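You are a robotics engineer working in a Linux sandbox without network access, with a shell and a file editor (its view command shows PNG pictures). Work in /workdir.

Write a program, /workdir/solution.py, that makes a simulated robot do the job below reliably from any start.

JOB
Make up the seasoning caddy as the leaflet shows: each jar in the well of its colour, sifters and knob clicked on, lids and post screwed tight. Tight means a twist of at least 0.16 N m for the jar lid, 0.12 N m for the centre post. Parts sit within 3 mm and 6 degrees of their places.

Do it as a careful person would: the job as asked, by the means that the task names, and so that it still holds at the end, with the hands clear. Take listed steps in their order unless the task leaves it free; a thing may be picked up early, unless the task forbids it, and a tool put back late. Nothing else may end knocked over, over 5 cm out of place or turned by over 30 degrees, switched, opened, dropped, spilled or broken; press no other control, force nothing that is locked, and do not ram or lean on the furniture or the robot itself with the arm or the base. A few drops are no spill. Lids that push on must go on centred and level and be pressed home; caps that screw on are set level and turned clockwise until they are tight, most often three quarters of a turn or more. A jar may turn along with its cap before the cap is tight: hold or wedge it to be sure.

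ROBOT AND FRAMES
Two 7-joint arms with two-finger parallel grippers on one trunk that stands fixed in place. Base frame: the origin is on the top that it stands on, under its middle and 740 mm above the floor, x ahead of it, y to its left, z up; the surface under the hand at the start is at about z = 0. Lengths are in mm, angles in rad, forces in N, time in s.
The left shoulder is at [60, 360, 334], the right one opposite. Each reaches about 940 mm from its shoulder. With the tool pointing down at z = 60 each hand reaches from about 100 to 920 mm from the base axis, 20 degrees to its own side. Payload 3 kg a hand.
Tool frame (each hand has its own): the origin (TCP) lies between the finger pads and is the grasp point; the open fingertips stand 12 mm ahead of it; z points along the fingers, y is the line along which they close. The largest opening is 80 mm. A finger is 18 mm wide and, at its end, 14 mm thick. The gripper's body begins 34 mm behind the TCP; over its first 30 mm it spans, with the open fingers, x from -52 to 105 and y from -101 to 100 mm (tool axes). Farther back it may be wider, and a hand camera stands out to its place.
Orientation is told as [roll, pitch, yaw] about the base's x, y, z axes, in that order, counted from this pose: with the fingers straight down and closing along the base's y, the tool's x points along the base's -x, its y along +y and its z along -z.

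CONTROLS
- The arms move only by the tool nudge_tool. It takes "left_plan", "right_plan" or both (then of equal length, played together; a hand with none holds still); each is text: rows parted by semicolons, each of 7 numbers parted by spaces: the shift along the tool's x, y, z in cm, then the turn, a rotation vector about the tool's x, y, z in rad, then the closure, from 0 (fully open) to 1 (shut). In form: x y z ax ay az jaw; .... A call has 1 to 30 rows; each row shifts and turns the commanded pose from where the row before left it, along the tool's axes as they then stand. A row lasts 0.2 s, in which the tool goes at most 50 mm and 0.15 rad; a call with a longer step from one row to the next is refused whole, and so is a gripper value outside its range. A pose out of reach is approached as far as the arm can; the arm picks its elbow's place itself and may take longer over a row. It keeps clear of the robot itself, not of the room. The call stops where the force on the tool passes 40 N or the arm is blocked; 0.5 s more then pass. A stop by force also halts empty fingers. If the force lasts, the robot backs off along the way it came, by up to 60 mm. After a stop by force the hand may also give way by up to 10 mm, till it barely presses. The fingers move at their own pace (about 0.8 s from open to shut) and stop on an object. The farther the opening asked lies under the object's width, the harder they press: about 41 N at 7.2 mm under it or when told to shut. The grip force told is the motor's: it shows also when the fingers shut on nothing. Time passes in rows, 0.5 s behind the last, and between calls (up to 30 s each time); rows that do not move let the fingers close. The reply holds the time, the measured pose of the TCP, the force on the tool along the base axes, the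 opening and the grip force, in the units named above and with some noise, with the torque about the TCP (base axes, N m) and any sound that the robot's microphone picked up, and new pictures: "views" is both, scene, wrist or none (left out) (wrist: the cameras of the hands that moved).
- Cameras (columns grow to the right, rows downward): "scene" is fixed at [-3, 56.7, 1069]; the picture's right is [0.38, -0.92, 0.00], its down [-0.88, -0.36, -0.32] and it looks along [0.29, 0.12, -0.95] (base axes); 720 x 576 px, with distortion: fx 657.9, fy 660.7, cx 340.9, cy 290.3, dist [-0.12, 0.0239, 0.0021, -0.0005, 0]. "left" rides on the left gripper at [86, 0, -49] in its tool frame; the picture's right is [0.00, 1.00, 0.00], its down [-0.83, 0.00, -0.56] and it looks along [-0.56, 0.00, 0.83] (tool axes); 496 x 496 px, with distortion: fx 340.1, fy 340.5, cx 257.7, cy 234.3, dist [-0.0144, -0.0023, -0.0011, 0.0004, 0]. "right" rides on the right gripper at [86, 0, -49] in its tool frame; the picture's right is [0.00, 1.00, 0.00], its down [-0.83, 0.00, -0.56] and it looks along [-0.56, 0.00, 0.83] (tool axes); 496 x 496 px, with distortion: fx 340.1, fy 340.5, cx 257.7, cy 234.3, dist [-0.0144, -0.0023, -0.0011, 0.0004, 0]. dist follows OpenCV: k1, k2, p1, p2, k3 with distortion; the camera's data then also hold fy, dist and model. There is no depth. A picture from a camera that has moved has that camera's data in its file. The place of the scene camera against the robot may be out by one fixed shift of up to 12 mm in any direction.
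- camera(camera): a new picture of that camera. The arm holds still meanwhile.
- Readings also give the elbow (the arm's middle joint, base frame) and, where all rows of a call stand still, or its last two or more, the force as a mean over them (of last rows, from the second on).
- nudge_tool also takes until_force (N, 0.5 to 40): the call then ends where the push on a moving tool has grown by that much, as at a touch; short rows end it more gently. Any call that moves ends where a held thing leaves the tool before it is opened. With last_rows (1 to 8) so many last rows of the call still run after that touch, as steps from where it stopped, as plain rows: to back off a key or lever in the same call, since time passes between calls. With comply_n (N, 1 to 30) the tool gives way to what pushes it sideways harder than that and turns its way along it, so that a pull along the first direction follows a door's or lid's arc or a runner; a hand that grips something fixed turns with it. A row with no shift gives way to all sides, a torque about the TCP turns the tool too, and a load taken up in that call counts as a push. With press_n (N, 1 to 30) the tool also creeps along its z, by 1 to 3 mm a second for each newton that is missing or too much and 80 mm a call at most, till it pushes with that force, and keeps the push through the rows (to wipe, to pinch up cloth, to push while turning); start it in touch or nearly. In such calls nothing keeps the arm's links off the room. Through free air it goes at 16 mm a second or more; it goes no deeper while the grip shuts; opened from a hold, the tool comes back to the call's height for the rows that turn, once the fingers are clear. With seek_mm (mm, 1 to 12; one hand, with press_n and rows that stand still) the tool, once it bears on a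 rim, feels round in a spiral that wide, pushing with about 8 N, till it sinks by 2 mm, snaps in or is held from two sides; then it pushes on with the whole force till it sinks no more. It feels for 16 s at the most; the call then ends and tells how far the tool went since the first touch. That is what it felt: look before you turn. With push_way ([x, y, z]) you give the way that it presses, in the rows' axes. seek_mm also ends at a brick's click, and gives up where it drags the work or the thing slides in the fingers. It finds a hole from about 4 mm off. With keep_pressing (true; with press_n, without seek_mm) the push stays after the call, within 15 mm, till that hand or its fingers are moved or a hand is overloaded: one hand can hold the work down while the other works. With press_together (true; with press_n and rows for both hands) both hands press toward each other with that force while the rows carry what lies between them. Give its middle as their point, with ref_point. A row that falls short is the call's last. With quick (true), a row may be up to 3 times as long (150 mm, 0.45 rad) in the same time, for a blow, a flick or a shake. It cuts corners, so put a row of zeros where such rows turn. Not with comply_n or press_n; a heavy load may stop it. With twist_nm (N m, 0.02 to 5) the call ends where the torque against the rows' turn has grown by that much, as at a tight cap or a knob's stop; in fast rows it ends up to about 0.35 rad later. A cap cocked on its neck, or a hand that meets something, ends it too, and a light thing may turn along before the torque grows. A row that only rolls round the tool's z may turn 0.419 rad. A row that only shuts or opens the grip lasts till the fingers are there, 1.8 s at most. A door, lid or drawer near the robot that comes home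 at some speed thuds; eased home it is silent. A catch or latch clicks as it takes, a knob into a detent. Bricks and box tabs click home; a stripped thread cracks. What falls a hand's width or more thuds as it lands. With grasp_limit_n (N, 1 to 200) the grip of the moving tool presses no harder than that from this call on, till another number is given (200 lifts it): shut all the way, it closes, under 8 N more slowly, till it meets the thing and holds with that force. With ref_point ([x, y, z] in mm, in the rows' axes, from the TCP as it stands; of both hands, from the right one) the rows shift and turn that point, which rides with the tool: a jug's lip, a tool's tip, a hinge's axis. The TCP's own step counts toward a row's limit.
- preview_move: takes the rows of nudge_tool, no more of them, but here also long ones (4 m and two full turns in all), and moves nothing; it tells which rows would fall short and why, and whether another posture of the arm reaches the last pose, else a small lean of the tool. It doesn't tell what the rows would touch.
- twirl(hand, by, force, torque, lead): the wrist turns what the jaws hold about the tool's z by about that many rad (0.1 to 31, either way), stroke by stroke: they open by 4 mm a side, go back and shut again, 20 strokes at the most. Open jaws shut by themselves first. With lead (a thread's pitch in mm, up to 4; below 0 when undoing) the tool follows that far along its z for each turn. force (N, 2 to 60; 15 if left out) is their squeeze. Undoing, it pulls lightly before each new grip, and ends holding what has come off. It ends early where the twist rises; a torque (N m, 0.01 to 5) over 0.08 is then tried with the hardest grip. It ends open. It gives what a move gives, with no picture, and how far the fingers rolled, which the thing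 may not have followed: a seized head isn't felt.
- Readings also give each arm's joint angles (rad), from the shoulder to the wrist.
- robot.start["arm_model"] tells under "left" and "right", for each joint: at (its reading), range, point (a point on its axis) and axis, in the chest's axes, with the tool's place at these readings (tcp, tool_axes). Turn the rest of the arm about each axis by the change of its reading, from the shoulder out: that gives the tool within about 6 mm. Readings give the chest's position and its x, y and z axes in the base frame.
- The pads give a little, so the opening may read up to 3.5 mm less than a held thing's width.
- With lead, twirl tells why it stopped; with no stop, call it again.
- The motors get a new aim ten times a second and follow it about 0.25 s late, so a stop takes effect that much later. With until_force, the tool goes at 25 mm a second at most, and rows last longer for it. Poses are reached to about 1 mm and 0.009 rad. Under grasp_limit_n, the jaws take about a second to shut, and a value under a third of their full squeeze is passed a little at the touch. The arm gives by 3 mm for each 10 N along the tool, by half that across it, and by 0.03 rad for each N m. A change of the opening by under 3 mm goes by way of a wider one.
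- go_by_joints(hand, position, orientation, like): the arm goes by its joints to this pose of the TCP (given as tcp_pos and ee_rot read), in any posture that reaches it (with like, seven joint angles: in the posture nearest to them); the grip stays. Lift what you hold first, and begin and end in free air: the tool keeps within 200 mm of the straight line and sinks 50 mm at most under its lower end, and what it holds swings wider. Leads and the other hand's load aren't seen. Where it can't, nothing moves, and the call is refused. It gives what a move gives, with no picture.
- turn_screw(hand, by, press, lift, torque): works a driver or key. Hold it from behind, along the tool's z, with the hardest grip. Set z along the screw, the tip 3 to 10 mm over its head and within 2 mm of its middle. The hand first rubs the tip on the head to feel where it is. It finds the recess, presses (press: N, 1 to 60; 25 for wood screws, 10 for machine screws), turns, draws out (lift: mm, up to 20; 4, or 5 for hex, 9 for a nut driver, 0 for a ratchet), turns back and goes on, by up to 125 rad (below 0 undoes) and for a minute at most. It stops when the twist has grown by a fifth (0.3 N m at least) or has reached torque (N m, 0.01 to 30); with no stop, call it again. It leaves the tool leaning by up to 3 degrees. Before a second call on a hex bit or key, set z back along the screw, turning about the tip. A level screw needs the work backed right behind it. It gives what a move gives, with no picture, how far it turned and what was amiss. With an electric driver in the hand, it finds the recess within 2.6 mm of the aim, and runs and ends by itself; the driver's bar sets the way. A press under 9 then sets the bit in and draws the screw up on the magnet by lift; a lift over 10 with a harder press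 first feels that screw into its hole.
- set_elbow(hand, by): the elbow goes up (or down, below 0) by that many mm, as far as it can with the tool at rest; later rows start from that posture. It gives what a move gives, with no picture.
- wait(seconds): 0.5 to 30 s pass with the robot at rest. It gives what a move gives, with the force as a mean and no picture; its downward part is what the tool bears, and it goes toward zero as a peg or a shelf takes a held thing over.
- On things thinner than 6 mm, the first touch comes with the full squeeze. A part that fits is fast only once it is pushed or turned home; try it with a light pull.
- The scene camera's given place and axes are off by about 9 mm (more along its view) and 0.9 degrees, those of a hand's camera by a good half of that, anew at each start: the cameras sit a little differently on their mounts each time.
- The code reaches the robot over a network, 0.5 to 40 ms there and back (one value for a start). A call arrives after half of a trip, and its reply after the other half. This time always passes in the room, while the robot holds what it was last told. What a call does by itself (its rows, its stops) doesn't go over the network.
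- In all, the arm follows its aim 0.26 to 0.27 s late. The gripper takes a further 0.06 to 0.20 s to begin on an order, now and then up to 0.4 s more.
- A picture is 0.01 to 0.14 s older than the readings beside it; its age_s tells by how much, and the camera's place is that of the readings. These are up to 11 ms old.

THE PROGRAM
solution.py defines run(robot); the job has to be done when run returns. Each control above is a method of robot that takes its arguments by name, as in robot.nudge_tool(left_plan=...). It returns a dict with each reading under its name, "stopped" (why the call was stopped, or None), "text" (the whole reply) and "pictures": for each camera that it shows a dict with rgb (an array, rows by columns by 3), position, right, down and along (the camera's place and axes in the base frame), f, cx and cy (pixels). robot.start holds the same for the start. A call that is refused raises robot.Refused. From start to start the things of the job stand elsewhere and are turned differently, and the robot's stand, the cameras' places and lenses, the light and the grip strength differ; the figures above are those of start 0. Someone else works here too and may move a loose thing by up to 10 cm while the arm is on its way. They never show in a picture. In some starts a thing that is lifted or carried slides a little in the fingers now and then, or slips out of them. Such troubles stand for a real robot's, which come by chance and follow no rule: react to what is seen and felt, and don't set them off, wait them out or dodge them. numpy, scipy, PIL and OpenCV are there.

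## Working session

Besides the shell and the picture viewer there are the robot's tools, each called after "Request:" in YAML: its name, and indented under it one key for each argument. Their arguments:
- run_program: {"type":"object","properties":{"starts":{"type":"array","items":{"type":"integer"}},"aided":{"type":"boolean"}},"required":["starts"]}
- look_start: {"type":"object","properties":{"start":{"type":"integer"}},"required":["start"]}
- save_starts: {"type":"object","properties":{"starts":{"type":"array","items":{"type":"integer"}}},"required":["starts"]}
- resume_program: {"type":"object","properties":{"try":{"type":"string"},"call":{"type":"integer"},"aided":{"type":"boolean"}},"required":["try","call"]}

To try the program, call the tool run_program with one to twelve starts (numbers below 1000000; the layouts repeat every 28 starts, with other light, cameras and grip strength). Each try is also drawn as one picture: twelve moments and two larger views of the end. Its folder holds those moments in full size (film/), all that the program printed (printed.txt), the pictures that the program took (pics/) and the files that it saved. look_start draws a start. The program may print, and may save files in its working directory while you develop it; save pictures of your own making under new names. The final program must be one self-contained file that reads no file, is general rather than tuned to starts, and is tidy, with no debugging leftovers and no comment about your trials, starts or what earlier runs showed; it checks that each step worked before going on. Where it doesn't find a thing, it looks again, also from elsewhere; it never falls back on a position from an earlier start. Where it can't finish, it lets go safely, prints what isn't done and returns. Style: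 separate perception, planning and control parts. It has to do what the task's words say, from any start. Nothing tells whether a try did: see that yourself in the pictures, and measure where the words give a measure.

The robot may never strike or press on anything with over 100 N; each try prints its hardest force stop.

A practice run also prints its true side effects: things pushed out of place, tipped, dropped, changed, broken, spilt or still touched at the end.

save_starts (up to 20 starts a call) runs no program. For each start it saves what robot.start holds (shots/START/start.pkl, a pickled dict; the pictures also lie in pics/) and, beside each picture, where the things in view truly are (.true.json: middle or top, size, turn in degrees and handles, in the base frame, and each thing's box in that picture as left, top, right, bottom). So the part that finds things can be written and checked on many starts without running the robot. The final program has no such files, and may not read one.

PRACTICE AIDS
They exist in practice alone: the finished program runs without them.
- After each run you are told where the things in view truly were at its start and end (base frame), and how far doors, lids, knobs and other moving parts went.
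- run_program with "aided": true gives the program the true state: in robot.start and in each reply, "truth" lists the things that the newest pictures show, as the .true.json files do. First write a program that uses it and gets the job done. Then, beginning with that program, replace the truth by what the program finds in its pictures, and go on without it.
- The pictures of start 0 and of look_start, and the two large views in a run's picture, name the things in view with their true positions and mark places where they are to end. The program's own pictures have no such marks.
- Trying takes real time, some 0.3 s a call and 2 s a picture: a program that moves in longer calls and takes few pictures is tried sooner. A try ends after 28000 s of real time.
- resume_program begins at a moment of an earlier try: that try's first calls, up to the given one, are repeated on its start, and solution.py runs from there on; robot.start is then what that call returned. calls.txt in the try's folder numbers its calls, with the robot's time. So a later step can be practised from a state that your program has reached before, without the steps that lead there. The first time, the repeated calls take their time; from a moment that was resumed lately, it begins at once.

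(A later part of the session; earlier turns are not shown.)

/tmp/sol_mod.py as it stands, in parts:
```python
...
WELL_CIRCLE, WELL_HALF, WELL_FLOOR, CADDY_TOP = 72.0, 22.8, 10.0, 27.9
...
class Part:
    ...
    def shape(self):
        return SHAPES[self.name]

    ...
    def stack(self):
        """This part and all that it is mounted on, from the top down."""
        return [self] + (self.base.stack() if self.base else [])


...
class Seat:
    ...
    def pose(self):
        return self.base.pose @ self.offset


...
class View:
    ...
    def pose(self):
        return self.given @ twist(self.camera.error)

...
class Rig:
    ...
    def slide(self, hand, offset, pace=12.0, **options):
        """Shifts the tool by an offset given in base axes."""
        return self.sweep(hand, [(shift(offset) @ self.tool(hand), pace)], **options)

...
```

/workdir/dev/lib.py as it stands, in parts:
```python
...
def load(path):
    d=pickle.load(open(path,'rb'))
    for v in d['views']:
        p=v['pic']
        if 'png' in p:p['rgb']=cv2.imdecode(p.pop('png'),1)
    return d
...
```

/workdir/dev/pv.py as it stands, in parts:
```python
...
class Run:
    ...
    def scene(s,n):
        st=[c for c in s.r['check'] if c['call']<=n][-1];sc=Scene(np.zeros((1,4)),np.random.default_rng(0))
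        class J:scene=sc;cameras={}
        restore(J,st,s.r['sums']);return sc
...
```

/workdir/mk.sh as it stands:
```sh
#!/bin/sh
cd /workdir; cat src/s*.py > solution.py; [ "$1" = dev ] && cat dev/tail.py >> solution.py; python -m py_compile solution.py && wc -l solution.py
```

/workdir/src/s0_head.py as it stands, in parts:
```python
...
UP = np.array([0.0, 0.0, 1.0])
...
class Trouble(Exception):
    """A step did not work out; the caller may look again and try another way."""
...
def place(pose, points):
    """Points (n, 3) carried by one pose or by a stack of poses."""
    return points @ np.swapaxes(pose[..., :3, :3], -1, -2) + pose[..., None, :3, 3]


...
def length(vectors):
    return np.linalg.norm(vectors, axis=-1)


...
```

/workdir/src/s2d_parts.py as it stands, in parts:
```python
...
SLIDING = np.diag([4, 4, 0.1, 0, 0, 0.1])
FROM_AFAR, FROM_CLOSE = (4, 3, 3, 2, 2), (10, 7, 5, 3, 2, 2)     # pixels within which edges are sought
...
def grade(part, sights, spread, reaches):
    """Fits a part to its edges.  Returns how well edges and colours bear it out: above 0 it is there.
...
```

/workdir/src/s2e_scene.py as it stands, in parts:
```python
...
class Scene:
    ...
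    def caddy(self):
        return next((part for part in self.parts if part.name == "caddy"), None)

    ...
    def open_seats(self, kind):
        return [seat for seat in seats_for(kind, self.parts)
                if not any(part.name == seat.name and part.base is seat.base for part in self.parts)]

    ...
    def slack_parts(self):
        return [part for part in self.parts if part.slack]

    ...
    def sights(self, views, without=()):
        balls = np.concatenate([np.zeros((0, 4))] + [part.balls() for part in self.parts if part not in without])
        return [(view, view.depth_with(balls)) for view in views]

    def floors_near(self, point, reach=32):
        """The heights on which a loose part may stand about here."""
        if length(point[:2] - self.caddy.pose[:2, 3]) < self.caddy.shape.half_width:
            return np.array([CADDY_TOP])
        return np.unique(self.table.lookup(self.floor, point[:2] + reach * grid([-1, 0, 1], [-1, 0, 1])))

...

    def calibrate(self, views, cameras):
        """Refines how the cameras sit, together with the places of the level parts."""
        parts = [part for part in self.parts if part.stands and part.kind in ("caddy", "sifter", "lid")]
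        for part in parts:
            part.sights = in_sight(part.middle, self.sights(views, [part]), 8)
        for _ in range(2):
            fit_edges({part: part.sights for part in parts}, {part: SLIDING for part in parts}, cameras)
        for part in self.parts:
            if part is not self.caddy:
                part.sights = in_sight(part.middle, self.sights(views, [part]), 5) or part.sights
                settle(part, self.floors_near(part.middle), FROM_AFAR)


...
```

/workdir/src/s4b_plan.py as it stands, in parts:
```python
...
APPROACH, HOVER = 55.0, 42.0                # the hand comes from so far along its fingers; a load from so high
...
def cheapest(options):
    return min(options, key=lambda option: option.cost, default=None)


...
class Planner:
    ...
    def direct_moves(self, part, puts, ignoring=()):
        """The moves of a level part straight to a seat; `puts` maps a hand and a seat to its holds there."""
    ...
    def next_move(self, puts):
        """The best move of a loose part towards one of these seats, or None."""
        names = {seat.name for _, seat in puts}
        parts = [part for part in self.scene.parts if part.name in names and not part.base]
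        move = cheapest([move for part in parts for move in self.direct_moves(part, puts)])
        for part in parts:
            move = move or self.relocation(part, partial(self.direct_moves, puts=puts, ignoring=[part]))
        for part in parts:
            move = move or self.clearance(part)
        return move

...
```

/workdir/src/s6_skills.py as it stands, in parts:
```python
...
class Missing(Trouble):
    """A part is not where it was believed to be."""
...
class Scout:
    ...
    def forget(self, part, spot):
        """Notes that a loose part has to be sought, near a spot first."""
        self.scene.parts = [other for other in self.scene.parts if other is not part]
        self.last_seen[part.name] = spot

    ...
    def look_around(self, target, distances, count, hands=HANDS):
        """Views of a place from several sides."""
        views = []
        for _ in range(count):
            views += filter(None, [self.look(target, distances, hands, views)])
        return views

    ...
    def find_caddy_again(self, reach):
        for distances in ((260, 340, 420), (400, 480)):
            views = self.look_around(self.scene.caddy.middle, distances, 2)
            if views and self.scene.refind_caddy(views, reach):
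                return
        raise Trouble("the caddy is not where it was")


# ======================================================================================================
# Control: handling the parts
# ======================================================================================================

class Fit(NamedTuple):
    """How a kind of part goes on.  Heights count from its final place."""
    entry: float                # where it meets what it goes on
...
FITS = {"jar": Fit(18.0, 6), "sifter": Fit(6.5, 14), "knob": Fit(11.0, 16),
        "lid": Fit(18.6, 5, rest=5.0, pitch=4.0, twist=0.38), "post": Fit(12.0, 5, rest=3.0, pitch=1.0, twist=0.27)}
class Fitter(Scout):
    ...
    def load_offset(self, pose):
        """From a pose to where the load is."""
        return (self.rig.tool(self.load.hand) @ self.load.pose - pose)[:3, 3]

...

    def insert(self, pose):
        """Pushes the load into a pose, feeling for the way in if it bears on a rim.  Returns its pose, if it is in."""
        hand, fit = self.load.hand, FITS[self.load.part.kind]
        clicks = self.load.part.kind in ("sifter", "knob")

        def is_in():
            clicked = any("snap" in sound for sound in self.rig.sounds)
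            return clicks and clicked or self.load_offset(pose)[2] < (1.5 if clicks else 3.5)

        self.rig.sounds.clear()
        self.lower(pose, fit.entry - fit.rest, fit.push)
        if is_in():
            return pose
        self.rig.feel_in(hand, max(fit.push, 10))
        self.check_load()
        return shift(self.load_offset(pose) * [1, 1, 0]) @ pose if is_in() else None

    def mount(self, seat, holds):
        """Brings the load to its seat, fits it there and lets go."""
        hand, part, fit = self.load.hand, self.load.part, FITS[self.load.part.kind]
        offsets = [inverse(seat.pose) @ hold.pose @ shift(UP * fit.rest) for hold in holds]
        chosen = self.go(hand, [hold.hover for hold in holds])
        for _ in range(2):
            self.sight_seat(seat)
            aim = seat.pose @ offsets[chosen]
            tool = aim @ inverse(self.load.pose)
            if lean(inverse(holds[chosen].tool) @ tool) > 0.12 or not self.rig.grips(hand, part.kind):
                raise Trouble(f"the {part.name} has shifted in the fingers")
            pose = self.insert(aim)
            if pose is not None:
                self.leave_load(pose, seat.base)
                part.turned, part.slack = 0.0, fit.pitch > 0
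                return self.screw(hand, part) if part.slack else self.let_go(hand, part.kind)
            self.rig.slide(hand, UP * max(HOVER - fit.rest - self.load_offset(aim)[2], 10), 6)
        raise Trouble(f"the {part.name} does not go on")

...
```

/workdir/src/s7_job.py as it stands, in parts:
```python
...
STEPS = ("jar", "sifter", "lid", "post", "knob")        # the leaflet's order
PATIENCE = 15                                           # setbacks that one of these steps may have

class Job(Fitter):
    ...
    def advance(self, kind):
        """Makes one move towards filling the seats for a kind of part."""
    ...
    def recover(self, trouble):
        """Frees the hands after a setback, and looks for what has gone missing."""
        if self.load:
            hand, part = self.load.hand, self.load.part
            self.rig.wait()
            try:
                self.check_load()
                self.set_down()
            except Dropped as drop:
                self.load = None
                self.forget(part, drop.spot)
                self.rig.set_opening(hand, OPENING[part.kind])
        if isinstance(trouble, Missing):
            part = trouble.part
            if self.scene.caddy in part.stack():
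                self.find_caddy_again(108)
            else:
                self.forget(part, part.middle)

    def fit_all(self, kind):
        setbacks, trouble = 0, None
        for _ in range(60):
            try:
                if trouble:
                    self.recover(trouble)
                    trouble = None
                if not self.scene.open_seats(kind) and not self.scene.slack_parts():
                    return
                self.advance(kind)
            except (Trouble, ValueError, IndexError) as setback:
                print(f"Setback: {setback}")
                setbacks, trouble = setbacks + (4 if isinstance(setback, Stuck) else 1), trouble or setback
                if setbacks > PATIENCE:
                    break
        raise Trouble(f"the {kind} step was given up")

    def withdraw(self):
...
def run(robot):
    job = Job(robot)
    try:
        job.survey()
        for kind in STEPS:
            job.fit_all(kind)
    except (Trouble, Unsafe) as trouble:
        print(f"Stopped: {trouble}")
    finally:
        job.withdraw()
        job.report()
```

```bash
cd /workdir; grep -v "^  #" runs/037_start34/log.txt | cut -c1-170 | head -70
```

```text
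ADVANCE lid at call 385
MOVE lid right from [ 392.6 -598.    10.3] to seat [ 368.7 -131.8   89.2] cost 3.0
CONFIRM lid True grades [0.52, 0.5, 0.08, 0.18] moved [-0.2  0.1 -0. ] at [ 392.4 -597.9   10.3] err [-0.6  0.1 -0.7] tilt 0:0
HELD lid support [0.74] best 0.74 change [ 0.4 -0.2 -0.6  0.2  0.6  0. ] given err [-0.3  0.1 -0.7] tilt 0:0 seen err [-0.6  0.6 -0.2] tilt 1:0
RECOVER the right arm did not arrive: stopped (right hand): the held thing left the tool; the commanded pose is now the measured one
ADVANCE lid at call 398
FIND lid [[327.0, -592.0, 10.0]]
ADVANCE lid at call 402
MOVE lid right from [ 393.5 -335.    18.3] to seat [287.1 -21.1  89.2] cost 3.1
CONFIRM lid True grades [0.63, 0.63, 0.01, 0.6, 0.3, 0.33, 0.16, 0.3] moved [-0.3 -0.  -0. ] at [ 393.2 -335.    18.3] err [ 0.2 -0.  -0.7] tilt 0:0
HELD lid support [0.68] best 0.68 change [-0.  -0.1 -0.6  0.1  0.6 -0. ] given err [-0.3 -0.3 -0.7] tilt 0:0 seen err [-0.3 -0.4 -0.1] tilt 1:0
HELD lid support [0.76] best 0.76 change [-0.3 -0.1  0.2 -0.1  0.  -0. ] given err [-0.3  0.   0.1] tilt 1:0 seen err [-0.5  0.3 -0.2] tilt 1:0
CONFIRM sifter True grades [0.44] moved [ 0.7  0.2 -0. ] at [287.8 -21.  103.5] err [-0.2  0.   0.5] tilt 0:0
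LOWERED to [ 0.8 -0.2 -0.1]
STROKE lid False turned 1.90
STROKE lid False turned 4.20
STROKE lid False turned 6.51
STROKE lid False turned 6.96
STROKE lid False turned 7.41
STROKE lid False turned 7.85
STROKE lid True turned 7.93
ADVANCE lid at call 435
MOVE lid right from [  33.  -487.7   10.3] to table [ 108. -672.    0.] cost 18.6
CONFIRM lid True grades [0.83, 0.83, 0.34, 0.32] moved [-0.3 -0.2  0. ] at [  32.8 -487.9   10.3] err [-0.2 -0.9 -0.7] tilt 0:0
HELD lid support [0.77] best 0.77 change [ 1.5 -0.1 -0.1  0.2 -2.3  0.2] given err [ 0.2 -0.7 -0.7] tilt 0:0 seen err [-0.2 -0.1  0.2] tilt 2:0
HELD lid support [0.81] best 0.81 change [-0.6 -0.2  0.2 -0.3  0.1 -0.3] given err [-0.1  0.1  0.1] tilt 2:0 seen err [-0.1 -0.2 -0.4] tilt 2:0
LOWERED to [ 0.5 -0.2 -0.1]
ADVANCE lid at call 452
MOVE lid right from [ 108.  -672.    10.3] to seat [ 368.7 -131.8   89.2] cost 3.7
CONFIRM lid True grades [0.61, 0.58, 0.24, 0.26] moved [ 0.4 -0.2 -0. ] at [ 108.4 -672.2   10.3] err [-0.6 -0.2 -0.7] tilt 0:0
HELD lid support [0.71] best 0.71 change [-0.  -0.2 -0.8 -0.2  0.6  0. ] given err [-0.  -0.  -0.7] tilt 0:0 seen err [-0.2 -0.   0.1] tilt 1:0
HELD lid support [0.69] best 0.69 change [-0.2 -0.   0.1 -0.3 -0.1  0. ] given err [-0.6  0.1  0.4] tilt 1:0 seen err [-0.5  0.   0.3] tilt 1:0
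CONFIRM sifter True grades [0.34] moved [-0.4 -1.1  0. ] at [ 368.3 -132.9  103.5] err [-0.7  0.1  0.5] tilt 0:0
LOWERED to [-0.   0.1 -0.5]
STROKE lid False turned 0.60
STROKE lid False turned 3.50
STROKE lid False turned 6.41
STROKE lid False turned 6.85
STROKE lid False turned 7.30
STROKE lid False turned 7.75
STROKE lid True turned 7.92
ADVANCE lid at call 487
MOVE lid right from [ 215.3 -383.1   18.3] to table [ 460. -432.    0.] cost 8.3
CONFIRM lid True grades [0.45, 0.44, -0.11, 0.44, 0.0, 0.04, -0.0, -0.07] moved [-0.4 -0.1  0. ] at [ 214.9 -383.2   18.3] err [-0.1 -0.2 -0.7] tilt 0:0
HELD lid support [0.79] best 0.79 change [ 0.5 -0.1 -0.  -0.1 -3.  -0.2] given err [-0.1  0.5 -0.7] tilt 0:0 seen err [-0.1  0.4 -0.3] tilt 3:0
HELD lid support [0.83] best 0.83 change [ 0.7 -0.   1.4 -0.1 -2.2 -0.1] given err [ 0.9 -1.3  0.1] tilt 3:1 seen err [-0.2 -0.7 -0.3] tilt 6:1
LOWERED to [-0.5  0.1  0.3]
ADVANCE lid at call 502
MOVE lid right from [ 460.  -432.    10.3] to seat [367.5 -47.5  89.2] cost 2.9
CONFIRM lid True grades [0.6, 0.59, 0.3, 0.29] moved [ 0.4 -0.4 -0. ] at [ 460.4 -432.4   10.3] err [ 0.4 -0.4 -0.7] tilt 0:0
HELD lid support [0.73] best 0.73 change [ 0.3 -0.1 -0.4  0.   0.6 -0. ] given err [ 0.4  0.7 -0.7] tilt 0:0 seen err [ 0.1  0.3 -0.4] tilt 1:0
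HELD lid support [0.73] best 0.73 change [ 0.   0.1 -0.  -0.1  0.1 -0. ] given err [0.3 0.4 0.1] tilt 1:0 seen err [0.3 0.3 0.2] tilt 1:0
CONFIRM sifter False grades [-0.37] moved [0. 0. 0.] at [367.5 -47.5 103.5] err [ 79.5 -26.5   0.5] tilt 0:0
CONFIRM sifter False grades [-0.31] moved [0. 0. 0.] at [368.3 -47.6 103.5] err [ 0.3 84.4  0.5] tilt 0:0
LOWERED to [-0.5  0.5 -9.1]
STROKE lid False turned 2.90
STROKE lid False turned 3.81
RECOVER the lid is not where it was
ADVANCE lid at call 529
CONFIRM lid False grades [-0.78] moved [0. 0. 0.] at [367.7 -47.7 102. ] err [19.7 -6.7 51. ] tilt 0:87
RECOVER the lid is not where it was
ADVANCE lid at call 540
CONFIRM lid False grades [-0.42] moved [0. 0. 0.] at [368.  -47.8 102. ] err [20.  -6.8 51. ] tilt 0:87
RECOVER the lid is not where it was
ADVANCE lid at call 546
CONFIRM lid False grades [-0.81] moved [0. 0. 0.] at [368.1 -47.8 102. ] err [20.1 -6.8 51. ] tilt 0:87
RECOVER the lid is not where it was
ADVANCE lid at call 552
CONFIRM lid False grades [-0.49] moved [0. 0. 0.] at [367.9 -47.7 102. ] err [19.9 -6.7 51. ] tilt 0:87
RECOVER the lid is not where it was
```

View /workdir/runs/037_start34/film.png

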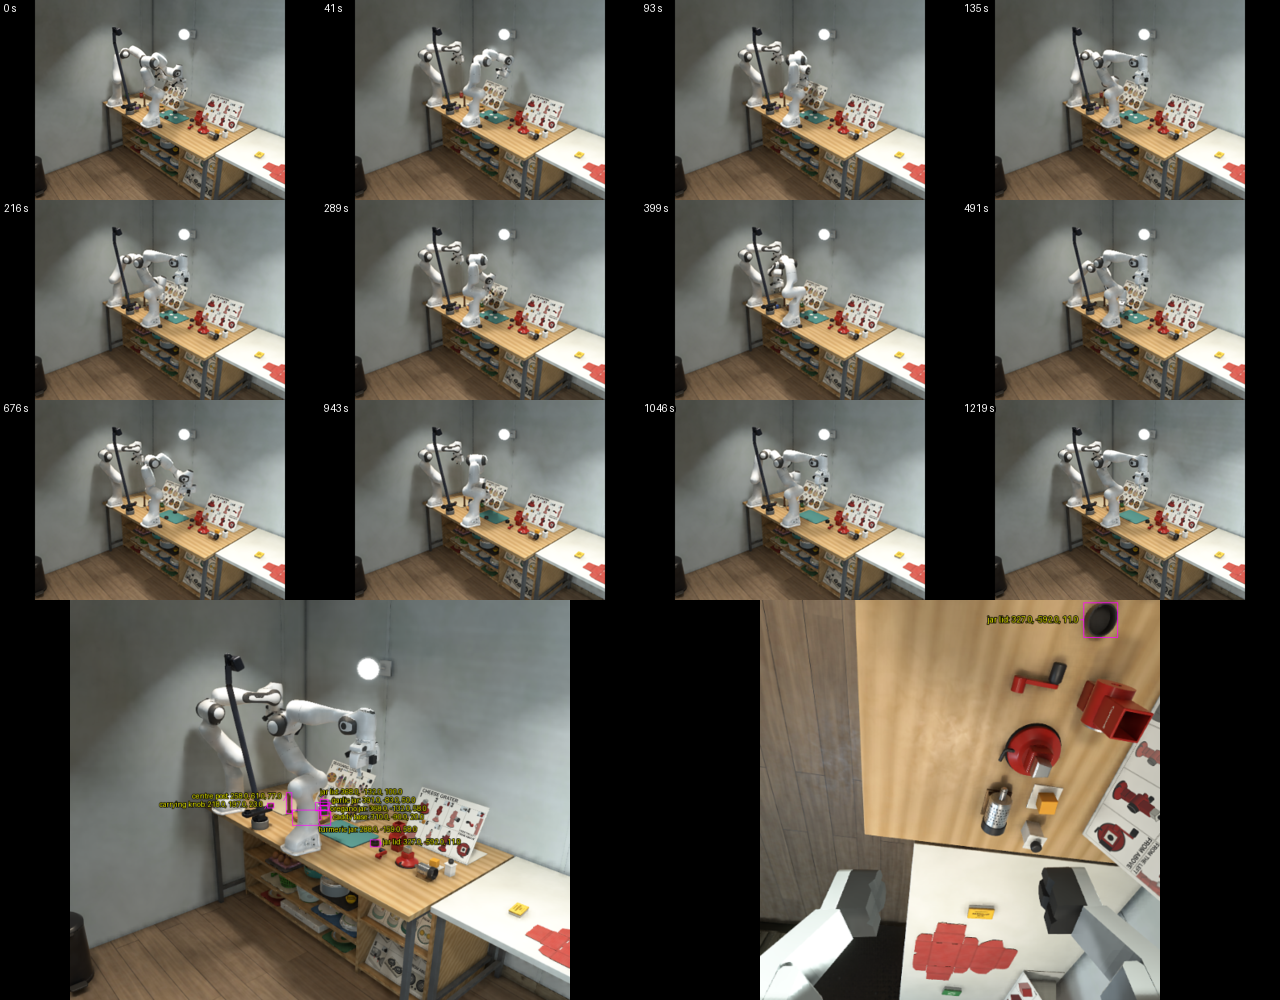

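```bash
cd /workdir; export OMP_NUM_THREADS=1 OPENBLAS_NUM_THREADS=1; python - <<'EOF'
import pickle
for f in ('037_start34','031_start34'):
    r=pickle.load(open(f'runs/{f}/rec.pkl','rb'))
    seq=r['rec'] if f[2]=='7' else r['rec'][385:]
    for c,k,rep in seq[:60]:
        t=[t for t in (rep or {}).get('truth',[]) if t['name']=='garlic jar']
        if t: print(f,rep.get('time'),t[0]['centre'],t[0]['tilt']);break
EOF
cat dev/c4.py | cut -c1-200; ls runs | cut -c1-3 | uniq | tr '\n' ' '; for b in 024 025 026 027 029 030 031; do python -m dev.c4 $b 2>/dev/null| cut -c1-170; done
```

```text
037_start34 730.3 [392.0, -80.0, 50.0] 90
031_start34 731.0 [369.0, -47.0, 58.0] 0
# carries: highest TCP z of each, and drops
import pickle,sys,glob,numpy as np
H=[]
for f in sorted(glob.glob(f'/workdir/runs/{sys.argv[1]}_start*')):
    r=pickle.load(open(f+'/rec.pkl','rb'));top={'left':0,'right':0};shut={'left':False,'right':False};n=0;t0={};w={}
    for i,(c,k,rep) in enumerate(r['rec']):
        if not rep or 'left_tcp_pos' not in rep:continue
        for h in top:
            if h+'_plan' in k:
                s=k[h+'_plan'].endswith('1.00000')
                if s and not shut[h] and rep[h+'_opening']>8:top[h]=0;n+=1;t0[h]=rep['time'];w[h]=rep[h+'_opening']
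                if not s and shut[h] and top[h]:H.append((w[h],top[h]));top[h]=0
                shut[h]=s
            if shut[h] and h in w:
                if rep[h+'_opening']>8:top[h]=max(top[h],rep[h+'_tcp_pos'][2])
                if 'left the tool' in str(rep['stopped']) and k.get('hand',h if h+'_plan' in k else '')==h:print(f[-11:],'call',i+1,'grip no',n,'width',w[h],'after',round(rep['time']-t0[h],1),'z',rep[
H=np.array(H)
for name,lo,hi in (('post',15,25),('knob/sifter',33,40),('jar',41,44.6),('lid',44.7,50)):
    z=H[(H[:,0]>lo)&(H[:,0]<hi),1];print(name,len(z),np.percentile(z,[25,50,75,90,97,100]).round())
004 005 006 007 008 009 010 011 012 013 014 015 016 017 018 019 020 021 022 023 024 025 026 028 029 030 031 036 037 /024_start0 call 728 grip no 54 width 37.3 after 2.3 z 59.5
024_start18 call 139 grip no 4 width 43.5 after 3.3 z 123.7
024_start24 call 88 grip no 1 width 43.6 after 3.1 z 120.2
024_start24 call 313 grip no 12 width 43.7 after 2.8 z 62.9
024_start27 call 606 grip no 39 width 21.0 after 4.9 z 179.6
/024_start8 call 125 grip no 3 width 46.0 after 5.7 z 294.1
/024_start8 call 213 grip no 8 width 43.7 after 3.0 z 68.2
post 59 [141. 141. 142. 259. 296. 462.]
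knob/sifter 71 [172. 214. 330. 469. 543. 657.]
jar 94 [168. 243. 297. 402. 538. 749.]
lid 183 [ 105.  107.  183.  338.  465. 1084.]
031_start30 call 458 grip no 26 width 46.1 after 1.9 z 64.8
031_start34 call 162 grip no 5 width 43.7 after 2.1 z 120.0
031_start34 call 396 grip no 19 width 46.0 after 3.7 z 193.8
post 93 [141. 141. 142. 242. 279. 329.]
knob/sifter 82 [190. 191. 199. 245. 308. 483.]
jar 94 [227. 248. 249. 254. 319. 345.]
lid 217 [106. 107. 194. 194. 250. 337.]
```

```bash
cd /workdir; export OMP_NUM_THREADS=1 OPENBLAS_NUM_THREADS=1; cat > dev/e1.py <<'EOF'
from dev.ed import sub
sub('s2e_scene','''        if length(point[:2] - self.caddy.pose[:2, 3]) < self.caddy.shape.half_width:
            return np.array([CADDY_TOP])
''','''        if self.over_caddy(point):
            return np.array([CADDY_TOP] if self.over_caddy(point, 60) else [0, WELL_FLOOR, CADDY_TOP])
''')
sub('s2e_scene','''    def floors_near(self, point, reach=32):''','''    def over_caddy(self, point, inset=0.0):
        return length(point[:2] - self.caddy.pose[:2, 3]) < self.caddy.shape.half_width - inset

    def floors_near(self, point, reach=32):''')
sub('s2e_scene','''    def calibrate(self, views, cameras):''','''    def is_gone(self, part, views):
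        """Whether all of these views clearly fail to show a mounted part in its place."""
        return all(grade(Part(part.name, part.pose), [sight], SLIDING, FROM_CLOSE) < -0.12
                   for sight in self.sights(views, part.stack()[:-1]))

    def calibrate(self, views, cameras):''')
sub('s4b_plan','''        """The best move of a loose part towards one of these seats, or None."""
        names = {seat.name for _, seat in puts}
        parts = [part for part in self.scene.parts if part.name in names and not part.base]
        move = cheapest([move for part in parts for move in self.direct_moves(part, puts)])
''','''        """The best move of a loose part towards one of these seats, or None.  Those on the caddy come first."""
        loose = [part for name in sorted({seat.name for _, seat in puts}) for part in self.scene.loose(name)]
        in_the_way = [part for part in loose if self.scene.over_caddy(part.middle)]
        return self.move_of(in_the_way, puts) or self.move_of([p for p in loose if p not in in_the_way], puts)

    def move_of(self, parts, puts):
        """The best move of one of these parts: to a seat, else to a better spot, else that of a neighbour."""
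        move = cheapest([move for part in parts for move in self.direct_moves(part, puts)])
''')
sub('s6_skills','''        raise Trouble("the caddy is not where it was")
''','''        raise Trouble("the caddy is not where it was")

    def inspect(self, part):
        """Looks closely at a pile of mounted parts, and forgets from the top down those that are not there."""
        pile = self.scene.pile(part)[-1].stack()[:-1]
        views = self.look_around(pile[0].middle, (170, 240, 320), 3)
        for other in takewhile(lambda other: len(views) > 1 and self.scene.is_gone(other, views), pile):
            self.forget(other, other.middle)
''')
sub('s6_skills','"""Notes that a loose part has to be sought, near a spot first."""','"""Notes that a part has to be sought, near a spot first."""')
sub('s6_skills','''    def insert(self, pose):
        """Pushes the load into a pose, feeling for the way in if it bears on a rim.  Returns its pose, if it is in."""
        hand, fit = self.load.hand, FITS[self.load.part.kind]
        clicks = self.load.part.kind in ("sifter", "knob")

        def is_in():
            clicked = any("snap" in sound for sound in self.rig.sounds)
''','''    def insert(self, pose, base):
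        """Pushes the load into a pose, feeling for the way in if it bears on a rim.  Returns its pose, if it is in."""
        hand, fit = self.load.hand, FITS[self.load.part.kind]
        clicks = self.load.part.kind in ("sifter", "knob")

        def is_in():
            clicked = any("snap" in sound for sound in self.rig.sounds)
            if not clicked and self.load_offset(pose)[2] < -7:
                self.rig.slide(hand, (HOVER + 9) * UP, 6)
                raise Missing(base)
''')
sub('s6_skills','pose = self.insert(aim)','pose = self.insert(aim, seat.base)')
sub('s7_job','''            if self.scene.caddy in part.stack():
                self.find_caddy_again(108)
            else:
                self.forget(part, part.middle)

    def fit_all(self, kind):
        setbacks, trouble = 0, None
        for _ in range(60):
            try:
                if trouble:
                    self.recover(trouble)
                    trouble = None
                if not self.scene.open_seats(kind) and not self.scene.slack_parts():
                    return
                self.advance(kind)
            except (Trouble, ValueError, IndexError) as setback:
                print(f"Setback: {setback}")
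                setbacks, trouble = setbacks + (4 if isinstance(setback, Stuck) else 1), trouble or setback
                if setbacks > PATIENCE:
                    break
        raise Trouble(f"the {kind} step was given up")
''','''            if self.scene.caddy not in part.stack():
                return self.forget(part, part.middle)
            self.find_caddy_again(108)
            if part.base:
                self.inspect(part)

    def step_at_hand(self):
        """The first of the leaflet's steps that isn't done, or None."""
        slack = [part.kind for part in self.scene.slack_parts()]
        return next((kind for kind in STEPS if kind in slack or self.scene.open_seats(kind)), None)

    def make_up(self):
        effort, trouble = dict.fromkeys(STEPS, 0), None
        while kind := self.step_at_hand():
            if effort[kind] > PATIENCE:
                raise Trouble(f"the {kind} step was given up")
            effort[kind] += 1
            try:
                if trouble:
                    self.recover(trouble)
                    trouble = None
                else:
                    self.advance(kind)
            except (Trouble, ValueError, IndexError) as setback:
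                print(f"Setback: {setback}")
                effort[kind], trouble = effort[kind] + (12 if isinstance(setback, Stuck) else 2), trouble or setback
''')
sub('s7_job','''        for kind in STEPS:
            job.fit_all(kind)
''','''        job.make_up()
''')
sub('s7_job','''PATIENCE = 15                                           # setbacks that one of these steps may have''',
'''PATIENCE = 90                                           # moves that one of them may take; a setback counts as several''')
EOF
python -m dev.e1; grep -n "itertools" src/s0_head.py; grep -n "fit_all\|\.insert\|'insert'\|'shove'" dev/*.py | grep -v e1.py | cut -c1-160; grep -h "^LOWERED" runs/031*/log.txt | tr -d '[]' | awk '{print $5}' | sort -n | sed -n '1,8p;$p' | tr '\n' ' '; grep -h "^CONFIRM.*False" runs/031*/log.txt | cut -c1-140 | grep -v "start47" | awk '{k=$2" "$3; c[k]++} END{for(k in c)print k,c[k]}'
```

```text
9:from itertools import islice, product
dev/dry.py:69:        for kind in STEPS:job.fit_all(kind)
dev/t3.py:1:import sys;sys.path.insert(0,'/workdir/dev')
dev/t4.py:1:import sys;sys.path.insert(0,'/workdir/dev')
dev/v0.py:1:import sys;sys.path.insert(0,'/workdir/dev')
-1.5 -1.5 -1.1 -1. -1. -1. -0.9 -0.8 20.9 purple jar 1
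yellow jar 3
knob False 2
post False 1
lid False 11
blue jar 2
red jar 3
sifter False 11
```

```bash
cd /workdir; export OMP_NUM_THREADS=1 OPENBLAS_NUM_THREADS=1; sed -i 's/^from itertools import islice, product/from itertools import islice, product, takewhile/' src/s0_head.py; sed -i 's/for kind in STEPS:job.fit_all(kind)/job.make_up()/' dev/dry.py; ./mk.sh dev; awk 'length>120' src/*.py; grep "^CONFIRM.*False" runs/031*/log.txt | grep -v start47 | sed 's/runs.031_start//; s/.log.txt:CONFIRM//; s/moved.*at/at/' | cut -c1-130; echo; grep -h "^CONFIRM.*True" runs/031*/log.txt | grep "103.5\| 57\.\| 96\." | sed 's/.*CONFIRM //' | awk '{n=($2=="jar")?"jar":$1; for(i=1;i<=NF;i++) if($i=="grades"){g=$(i+1);gsub(/[\[\],]/,"",g); print n,g}}' | sort -k1,1 -k2,2n | awk '{a[$1]=a[$1]" "$2; n[$1]++} END{for(k in a)print k,n[k],substr(a[k],1,90)}'
```

```text
2895 solution.py
30 sifter False grades [0.15, 0.1] at [152.6  21.6   4.3] err [-0.4 -0.4 -0.7] tilt 0:0
30 sifter False grades [-0.17] at [285.9 277.9 103.3] err [-0.1 -2.1  0.3] tilt 0:0
30 knob False grades [0.64, 0.45] at [341.8 469.1  22.5] 
34 purple jar False grades [0.06, 0.19] at [348.  200.   55.7] err [ 0.  -2.  -0.3] tilt 0:0
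34 blue jar False grades [0.14, 0.07] at [151.   73.9  21.8] err [ 1.  -0.1 -0.2] tilt 90:90
34 lid False grades [0.21, 0.04] at [ 372.  -496.    18.3] err [ 2.  -1.  -0.7] tilt 0:180
34 lid False grades [0.14, 0.04] at [ 372.  -496.    18.3] err [ 2.  -1.  -0.7] tilt 0:180
34 lid False grades [0.1, 0.03] at [ 372.  -496.    18.3] err [-1.   2.  -0.7] tilt 0:180
34 lid False grades [0.02, 0.04] at [ 372.  -496.    18.3] err [-1.   0.  -0.7] tilt 0:180
34 lid False grades [0.21, 0.13] at [ 372.  -496.    18.3] err [ 2.   0.  -0.7] tilt 0:180
34 sifter False grades [-0.36] at [366.5 -46.7 103.5] err [-2.5 -0.7  0.5] tilt 0:0
34 sifter False grades [-0.09] at [367.1 -46.2 103.5] err [-1.9 -0.2  0.5] tilt 0:0
38 lid False grades [-1.03, -1.05] at [164.5  36.7  10.4] err [44.5 53.7 -0.6] tilt 0:0
38 post False grades [-0.29, -0.33] at [386.1 676.9  76.3] 
39 red jar False grades [0.24, -0.02] at [284.  200.   55.7] err [-4.  -1.  -0.3] tilt 0:0
39 yellow jar False grades [0.15, 0.16] at [380.  192.   55.7] err [-2.   0.  -0.3] tilt 0:0
39 sifter False grades [0.01, 0.46] at [ 116.  -672.     4.3] err [ 5.   0.  -0.7] tilt 0:0
39 sifter False grades [0.04, 0.15, 0.08, -0.07] at [ 422.3 -255.1    7.8] err [-0.7 -0.1 -3.2] tilt 10:20
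39 sifter False grades [-0.22, -0.24] at [ 484.  -328.     4.3] err [-1.   7.  -0.7] tilt 0:0
42 blue jar False grades [0.33, 0.17] at [253.4 519.7  55.6] err [ 0.4 -1.3 -0.4] tilt 0:0
42 lid False grades [-0.65, -0.67] at [335.8  76.9  18.3] err [-18.2  10.9  -0.7] tilt 0:0
42 lid False grades [-0.42, -0.41] at [239.8  48.2  18.3] err [-17.2   7.2  -0.7] tilt 0:0
42 lid False grades [-0.43, -0.49] at [337.9  13.1  18.4] err [-14.1  12.1  -0.6] tilt 0:0
42 lid False grades [-0.93, -0.95] at [525.8 -61.6  10.4] err [-20.2  56.4  -0.6] tilt 0:0
44 lid False grades [-0.14, -0.11] at [98.8 14.6 10.3] err [-9.2  0.6 -0.7] tilt 0:0
44 knob False grades [0.53, 0.44] at [244.  616.   22.5] 
54 yellow jar False grades [0.32, 0.18] at [258.  514.7  55.7] err [-0.  -0.3 -0.3] tilt 0:0

jar 53  0.16 0.19 0.22 0.22 0.24 0.25 0.27 0.28 0.28 0.29 0.3 0.3 0.3 0.3 0.31 0.31 0.32 0.33 0.3
sifter 17  0.16 0.18 0.25 0.26 0.32 0.33 0.38 0.39 0.4 0.4 0.41 0.41 0.41 0.42 0.43 0.49 0.55
post 9  0.26 0.27 0.4 0.52 0.52 0.53 0.57 0.58 0.63
```

Request:
resume_program:
  try: "031_start34"
  call: 385
  aided: true

```text
start 34: the program ran to its end; ended at 1358 s after 322 calls; force stops 0; side effects: none; picture: runs/038_start34/film.png
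truly, at the start (base frame, mm): caddy base middle [310.0, -90.0, 20.0], turned -90.0 degrees; paprika jar middle [407.0, 323.0, 56.0], turned -31.0 degrees; turmeric jar middle [501.0, 163.0, 48.0], turned 26.0 degrees; oregano jar middle [264.0, 449.0, 48.0], turned -64.0 degrees; garlic jar middle [100.0, 1.0, 48.0], turned 54.0 degrees; pepper jar middle [150.0, 74.0, 22.0], turned -103.0 degrees; sifter middle [281.0, -253.0, 13.0], turned 129.0 degrees; jar lid middle [215.0, -383.0, 19.0], turned 43.0 degrees; sifter middle [320.0, 71.0, 13.0], turned -135.0 degrees; jar lid middle [33.0, -487.0, 11.0], turned -91.0 degrees; sifter middle [317.0, -355.0, 13.0], turned -20.0 degrees; sifter middle [301.0, -439.0, 13.0], turned -172.0 degrees; jar lid middle [393.0, -598.0, 11.0], turned 126.0 degrees; sifter middle [423.0, -460.0, 11.0], turned 91.0 degrees; jar lid middle [393.0, -335.0, 19.0], turned -40.0 degrees; centre post middle [258.0, 61.0, 77.0], turned 20.0 degrees
truly, at the end (base frame, mm): caddy base middle [310.0, -90.0, 20.0], turned -90.0 degrees; turmeric jar middle [288.0, -159.0, 58.0], turned -108.0 degrees; oregano jar middle [368.0, -132.0, 58.0], turned -39.0 degrees; garlic jar middle [368.0, -47.0, 58.0], turned -55.0 degrees; jar lid middle [215.0, -383.0, 19.0], turned 43.0 degrees; jar lid middle [107.0, -671.0, 11.0], turned 115.0 degrees; sifter middle [460.0, 200.0, 5.0], turned 108.0 degrees; jar lid middle [368.0, -132.0, 100.0], turned 79.0 degrees; centre post middle [371.0, 288.0, 77.0], turned 24.0 degrees; carrying knob middle [218.0, 197.0, 23.0], turned -44.0 degrees
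Setback: the sifter is not where it was
Setback: there is no way for the left arm
Setback: the sifter is not where it was
Setback: the sifter is not where it was
Setback: the sifter is not where it was
Setback: the sifter is not where it was
Setback: the hands cannot meet to turn the sifter over
Setback: there is no room to put the sifter down
Setback: there is no room to put the sifter down
Setback: there is no room to put the sifter down
Setback: there is no room to put the sifter down
Setback: there is no room to put the sifter down
Setback: there is no room to put the sifter down
Setback: there is no room to put the sifter down
Setback: there is no room to put the sifter down
Setback: there is no room to put the sifter down
Setback: there is no room to put the sifter down
Setback: there is no room to put the sifter down
Setback: there is no room to put the sifter down
Setback: there is no room to put the sifter down
Setback: there is no room to put the sifter down
Setback: there is no room to put the sifter down
Setback: there is no room to put the sifter down
Setback: there is no room to put the sifter down
Setback: there is no room to put the sifter down
Setback: there is no room to put the sifter down
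Setback: there is no room to put the sifter down
Setback: there is no room to put the sifter down
Setback: there is no room to put the sifter down
Stopped: the sifter step was given up
While withdrawing: there is no room to put the sifter down
Not fitted: 1 x post, 1 x knob, 3 x lid, 1 x sifter
t 1357.7 calls 707 cpu 138
```

```bash
cd /workdir; grep -v "^  #\|^STROKE\|^HELD" runs/038_start34/log.txt | cut -c1-150 | head -75
```

```text
ADVANCE lid at call 385
MOVE lid right from [ 392.6 -598.    10.3] to seat [ 368.7 -131.8   89.2] cost 3.0
CONFIRM lid True grades [0.55, 0.54, 0.08, 0.18] moved [ 0.   0.1 -0. ] at [ 392.6 -597.9   10.3] err [-0.4  0.1 -0.7] tilt 0:0
CONFIRM sifter True grades [0.33] moved [-0.4 -0.9  0. ] at [ 368.3 -132.7  103.5] err [-0.7  0.3  0.5] tilt 0:0
LOWERED to [0.2 1.1 0.1]
ADVANCE lid at call 420
MOVE lid right from [ 393.5 -335.    18.3] to seat [287.1 -21.1  89.2] cost 3.1
CONFIRM lid True grades [0.63, 0.66, 0.01, 0.61, 0.25, 0.28, 0.21, 0.3] moved [-0.6 -0.  -0. ] at [ 392.9 -335.    18.3] err [-0.1 -0.  -0.7] tilt 0:0
CONFIRM sifter True grades [0.37] moved [ 0.8  0.1 -0. ] at [287.9 -21.1 103.5] err [-0.1 -0.1  0.5] tilt 0:0
LOWERED to [-0.6 -0.3  0.3]
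ADVANCE lid at call 458
MOVE lid right from [  33.  -487.7   10.3] to table [ 108. -672.    0.] cost 18.6
CONFIRM lid True grades [0.84, 0.8, 0.33, 0.3] moved [-0.2 -0.3  0. ] at [  32.9 -488.    10.3] err [-0.1 -1.  -0.7] tilt 0:0
LOWERED to [-0.1 -0.2  0.1]
ADVANCE lid at call 474
MOVE lid right from [ 108.  -672.    10.3] to seat [367.5 -47.5  89.2] cost 3.6
CONFIRM lid True grades [0.6, 0.57, 0.24, 0.26] moved [-0.1 -0.2 -0. ] at [ 107.9 -672.2   10.3] err [-0.1 -0.2 -0.7] tilt 0:0
CONFIRM sifter False grades [-0.69] moved [0. 0. 0.] at [367.5 -47.5 103.5] err [-0.5 84.5  0.5] tilt 0:0
RECOVER the sifter is not where it was
LOWERED to [-0.6  0.3  0.1]
ADVANCE jar at call 511
FIND purple jar []
FIND purple jar [[392.0, -80.0, 50.0]]
ADVANCE jar at call 519
MOVE purple jar right from [392.2 -79.6  49.9] to table [343.5 238.3  29.9] cost 43.5
CONFIRM purple jar True grades [0.49, -0.01, 0.23, -0.17, 0.05, 0.43, 0.49, -0.32, -0.2, -0.36, -0.2, 0.47] moved [0.  0.1 0. ] at [392.2 -79.5  49.9]
LOWERED to [ 0.  -0.1 -0.1]
ADVANCE jar at call 535
MOVE purple jar left from [372.  200.   29.9] to table [372. 200.   8.] cost 6.2
CONFIRM purple jar True grades [0.48, 0.4] moved [ 0.1 -0.6 -0. ] at [372.1 199.4  29.9] err [-0.9  0.4 -0.1] tilt 90:90
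RECOVER there is no way for the left arm
LOWERED to [-0.1 -0.5 -0. ]
ADVANCE jar at call 564
MOVE purple jar left from [372.  200.   55.7] to seat [368.9 -47.5  10.2] cost 2.7
CONFIRM purple jar True grades [0.21, 0.3] moved [ 0.2 -1.2 -0. ] at [372.2 198.8  55.7] err [ 0.2 -0.2 -0.3] tilt 0:0
CONFIRM caddy True grades [0.58, 0.56] moved [-0.2 -0.1 -0. ] at [310.4 -89.7  20.2] err [0.4 0.3 0.2] tilt 0:0
LOWERED to [-0.5 -0.2 -0.2]
ADVANCE sifter at call 579
FIND sifter [[350.0, -0.0, 32.0]]
ADVANCE sifter at call 583
MOVE post left from [258.1  61.1  76.2] to table [372. 288.   8.] cost 2.9
CONFIRM post True grades [0.69, 0.68, 0.39, 0.7] moved [-0.   0.3  0. ] at [258.1  61.3  76.2] err [ 0.1  0.3 -0.8] tilt 0:0
LOWERED to [-0.1  0.2 -0. ]
ADVANCE sifter at call 598
MOVE sifter right from [350.4  -0.3  32.2] to table [460. 200.   0.] cost 22.4
CONFIRM sifter True grades [0.29, 0.01, -0.11, 0.02, 0.19, -0.04, 0.21, -0.28, -0.12, -0.31, -0.13, 0.06, 0.36, -0.18, -0.07, -0.42, -0.11, 0.16] move
LOWERED to [-0.1  0.5  0. ]
ADVANCE sifter at call 616
MOVE sifter right from [460.  200.    4.3] to seat [368.7 -47.5  99.2] cost 2.5
CONFIRM sifter False grades [0.11, -0.23, 0.06, -0.01] moved [0. 0. 0.] at [460.  200.    4.3] err [ 0.   0.  -0.7] tilt 180:180
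RECOVER the sifter is not where it was
ADVANCE sifter at call 619
FIND sifter [[502.0, 78.0, 9.0]]
ADVANCE sifter at call 623
CONFIRM sifter False grades [-0.4, -0.39, -0.38, -0.42] moved [0. 0. 0.] at [502.1  78.    9.3] err [  42.1 -122.     4.3] tilt 146:180
RECOVER the sifter is not where it was
ADVANCE sifter at call 627
FIND sifter [[460.0, 200.0, 4.0]]
ADVANCE sifter at call 632
MOVE sifter right from [459.9 199.9   4.3] to hand () cost 1.3
CONFIRM sifter False grades [0.16, 0.04, 0.17, -0.23] moved [0. 0. 0.] at [459.9 199.9   4.3] err [-0.1 -0.1 -0.7] tilt 180:180
RECOVER the sifter is not where it was
ADVANCE sifter at call 636
FIND sifter []
FIND sifter []
FIND sifter []
FIND sifter [[461.0, 201.0, 4.0]]
ADVANCE sifter at call 660
MOVE sifter right from [461.  201.5   4.3] to seat [368.7 -47.5  99.2] cost 3.0
CONFIRM sifter False grades [0.24, -0.06, 0.01, 0.06] moved [ 0.  0. -0.] at [461.  201.5   4.3] err [ 1.   1.5 -0.7] tilt 180:180
RECOVER the sifter is not where it was
ADVANCE sifter at call 663
FIND sifter []
FIND sifter [[460.0, 200.0, 4.0]]
ADVANCE sifter at call 672
```

```bash
cd /workdir; export OMP_NUM_THREADS=1 OPENBLAS_NUM_THREADS=1; cat dev/pv.py | cut -c1-200; sed -n '/ADVANCE sifter at call 672/,$p' runs/038_start34/log.txt | head -24 | cut -c1-200; grep -B1 "^CONFIRM sifter\|^FIND sifter" runs/038_start34/log.txt | grep camera | awk '{print $1}' | tr '\n' ' '; cat dev/caps.py
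```

```text
# views of a real run, by my call number
from dev.rec import *
class Run:
    def __init__(s,folder):
        s.r=rec(folder);s.folder=folder
        files=sorted([f for f in glob.glob(f'/workdir/runs/{folder}/pics/*.png') if not os.path.basename(f).startswith('000')],key=lambda f:int(os.path.basename(f).split('_')[0]))
        calls=[i+1 for i,(c,k,rep) in enumerate(s.r['rec']) if c=='camera' and rep]
        assert len(files)==len(calls),(len(files),len(calls))
        s.file=dict(zip(calls,files));s.call={int(os.path.basename(f).split('_')[0]):c for c,f in s.file.items()}
        s.cams={h:Camera(*v) for h,v in s.r['check'][-1]['cams'].items()}
    def state(s,n):return next((rep for c,k,rep in s.r['rec'][:n][::-1] if rep and 'left_tcp_pos' in rep),s.r['start'])
    def hand(s,n):return s.r['rec'][n-1][1]['camera']
    def tool(s,n,h=None):
        h=h or s.hand(n);st=s.state(n);return pose_from_reading(st[h+'_tcp_pos'],st[h+'_ee_rot'])
    def truth(s,n,name):return [t for t in s.r['rec'][n-1][2].get('truth',[]) if NAME.get(t['name'])==name]
    def scene(s,n):
        st=[c for c in s.r['check'] if c['call']<=n][-1];sc=Scene(np.zeros((1,4)),np.random.default_rng(0))
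        class J:scene=sc;cameras={}
        restore(J,st,s.r['sums']);return sc
    def view(s,n):
        h=s.hand(n);p=dict(s.r['rec'][n-1][2]['pictures'][h]);p['rgb']=cv2.imread(s.file[n])[...,::-1]
        v=View(p,s.cams[h],s.tool(n));st=s.state(n);o=other_hand(h)
        B=lambda h:np.concatenate([ARMS[h].balls(np.array(st[h+'_joint angles']))[0],carry_balls(s.tool(n,h),hand_balls(st[h+'_opening']))])
        v.fixed_depth=v.depth_with(np.concatenate([B(h)[-2*len(FINGER_BALLS):]+[0,0,0,2],B(o),balls_at(STAND[::3],10)]))
        return v
def overlay(v,parts,half=90,sc=2,gamma=0.55,depth=None,cols=((0,255,0),(255,0,0),(0,255,255))):
    c=np.int32(v.pixels(place(inverse(v.pose),parts[0].middle[None]))[0][0])
    im=cv2.getRectSubPix(np.uint8(255*(v.rgb/255.)**gamma),(2*half,2*half),(float(c[0])-.5,float(c[1])-.5));im=cv2.resize(im,None,fx=sc,fy=sc,interpolation=cv2.INTER_CUBIC)
    for p,col in zip(parts,cols):
        a,b=visible_edges(p.shape,p.pose,v,v.fixed_depth if depth is None else depth)
        if len(a):
            for u in (v.pixels((a+b)/2)[0]-c+half+.5)*sc-.5:cv2.circle(im,tuple(np.int32(u*16).tolist()),12,col,-1,cv2.LINE_AA,4)
    return im
ADVANCE sifter at call 672
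MOVE sifter left from [460.2 200.4   4.3] to hand () cost 1.5
  #673 1299.4 nudge1 l  p=[481.3, 278.9, 248.5] e=[-0.0, 0.0, -1.83] F=[1.2, 0.6, -0.3] T=[0.02, -0.06, -0.01] op=53.4 cpu 3.0
  #674 1301.3 go_by l  p=[460.3, 200.1, 69.0] e=[0.0, 0.0, -2.79] F=[-0.1, -0.4, -0.7] T=[0.0, 0.0, -0.02] op=53.4 cpu 0.1
  #675 camera left cpu 0.0
CONFIRM sifter True grades [0.51, 0.33, 0.49, 0.27, 0.3, 0.29] moved [ 0.  -0.1  0. ] at [460.2 200.3   4.3] err [ 0.2  0.3 -0.7] tilt 180:180
  #676 1305.4 nudge16 l {'until_force': 5} p=[459.8, 201.1, 13.5] e=[0.0, 0.0, -2.79] F=[-0.3, 0.1, -0.1] T=[0.0, -0.01, -0.01] op=53.4 cpu 0.3
  #677 1306.2 go_by l  p=[460.4, 200.1, 14.6] e=[0.0, 0.0, -2.79] F=[0.4, -0.5, 0.1] T=[0.02, 0.01, 0.04] op=53.4 cpu 0.0
  #678 1307.7 nudge1 l  p=[460.4, 200.3, 14.3] e=[0.0, 0.0, -2.79] F=[0.4, 0.1, 0.4] T=[0.01, -0.04, -0.02] op=38.0 cpu 0.0
  #679 camera left cpu 0.0
HELD sifter support [0.68] best 0.68 change [ 0.6  0.2 -1.2  0.  -0.6  0. ] given err [ 0.2  0.2 -0.7] tilt 180:180 seen err [0.8 0.2 0.5] tilt 179:180
  #680 1309.1 nudge4 l  p=[461.0, 199.9, 56.1] e=[0.0, 0.0, -2.79] F=[-0.1, -0.1, -0.6] T=[0.03, -0.01, 0.0] op=38.0 cpu 0.1
RECOVER the hands cannot meet to turn the sifter over
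  #681 1311.2 wait r {'seconds': 1.0} p=[119.5, -694.8, 469.9] e=[-0.0, 0.0, -1.4] F=[-0.2, 0.3, 0.0] T=[0.02, -0.03, -0.04] op=52.7 cpu 0.6
RECOVER the hands cannot meet to turn the sifter over
  #682 1312.9 wait r {'seconds': 1.0} p=[119.5, -694.8, 469.9] e=[-0.0, 0.0, -1.4] F=[-0.1, 0.1, -0.5] T=[0.0, -0.02, -0.05] op=52.7 cpu 0.2
RECOVER the hands cannot meet to turn the sifter over
  #683 1314.6 wait r {'seconds': 1.0} p=[119.5, -694.8, 469.9] e=[-0.0, 0.0, -1.4] F=[-0.5, -0.1, 0.6] T=[-0.01, -0.02, -0.05] op=52.7 cpu 0.2
RECOVER the hands cannot meet to turn the sifter over
  #684 1316.2 wait r {'seconds': 1.0} p=[119.5, -694.8, 469.9] e=[-0.0, 0.0, -1.4] F=[0.3, -0.2, -0.1] T=[0.04, 0.01, -0.03] op=52.7 cpu 0.2
RECOVER the hands cannot meet to turn the sifter over
  #685 1318.0 wait r {'seconds': 1.0} p=[119.5, -694.8, 469.9] e=[-0.0, 0.0, -1.4] F=[0.6, -0.2, 0.3] T=[0.0, -0.02, -0.02] op=52.7 cpu 0.2
RECOVER the hands cannot meet to turn the sifter over
  #686 1319.7 wait r {'seconds': 1.0} p=[119.5, -694.8, 469.9] e=[-0.0, 0.0, -1.4] F=[-0.9, -0.6, -0.5] T=[-0.02, 0.02, 0.02] op=52.7 cpu 0.2
#583 #605 #619 #623 #627 #632 #636 #640 #646 #648 #660 #663 #667 #672 #675 # close views of loose caps with truth -> /tmp/caps.pkl
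from dev.pv import *
out=[]
for f in [os.path.basename(f) for f in sorted(glob.glob('/workdir/runs/03[1-9]*')) if 'start47' not in f]:
    try:R=Run(f)
    except Exception as e:print(f,e);continue
    for n in R.file:
        h=R.hand(n);eye=(R.tool(n)@R.cams[h].mount)[:3,3];op=R.state(n)[h+'_opening']
        C=[(name,t) for name in('lid','sifter') for t in R.truth(n,name) if t['centre'][2]<25 and 135<length(eye-t['centre'])<(200 if t['tilt']<90 else 335) and (t['tilt']<3 or t['tilt']>177)]
        if not C:continue
        v=R.view(n)
        for name,t in C:
            s=place(inverse(v.pose),np.array([t['centre']]));px,ok=v.pixels(s)
            if ok[0] and abs(px[0]-248).max()<150 and v.shows(s,v.fixed_depth)[1][0]:out.append((f,n,name,t,v))
    print(f,len(out),flush=True)
up=[o for o in out if o[3]['tilt']<90];out=[o for o in out if o[3]['tilt']>90]+[up[i] for i in np.random.default_rng(0).permutation(len(up))[:170]]
pickle.dump([(f,n,name,t,dict(v.__dict__,camera=(v.camera.mount,v.camera.error,v.camera.cast))) for f,n,name,t,v in out],open('/tmp/caps.pkl','wb'))
```

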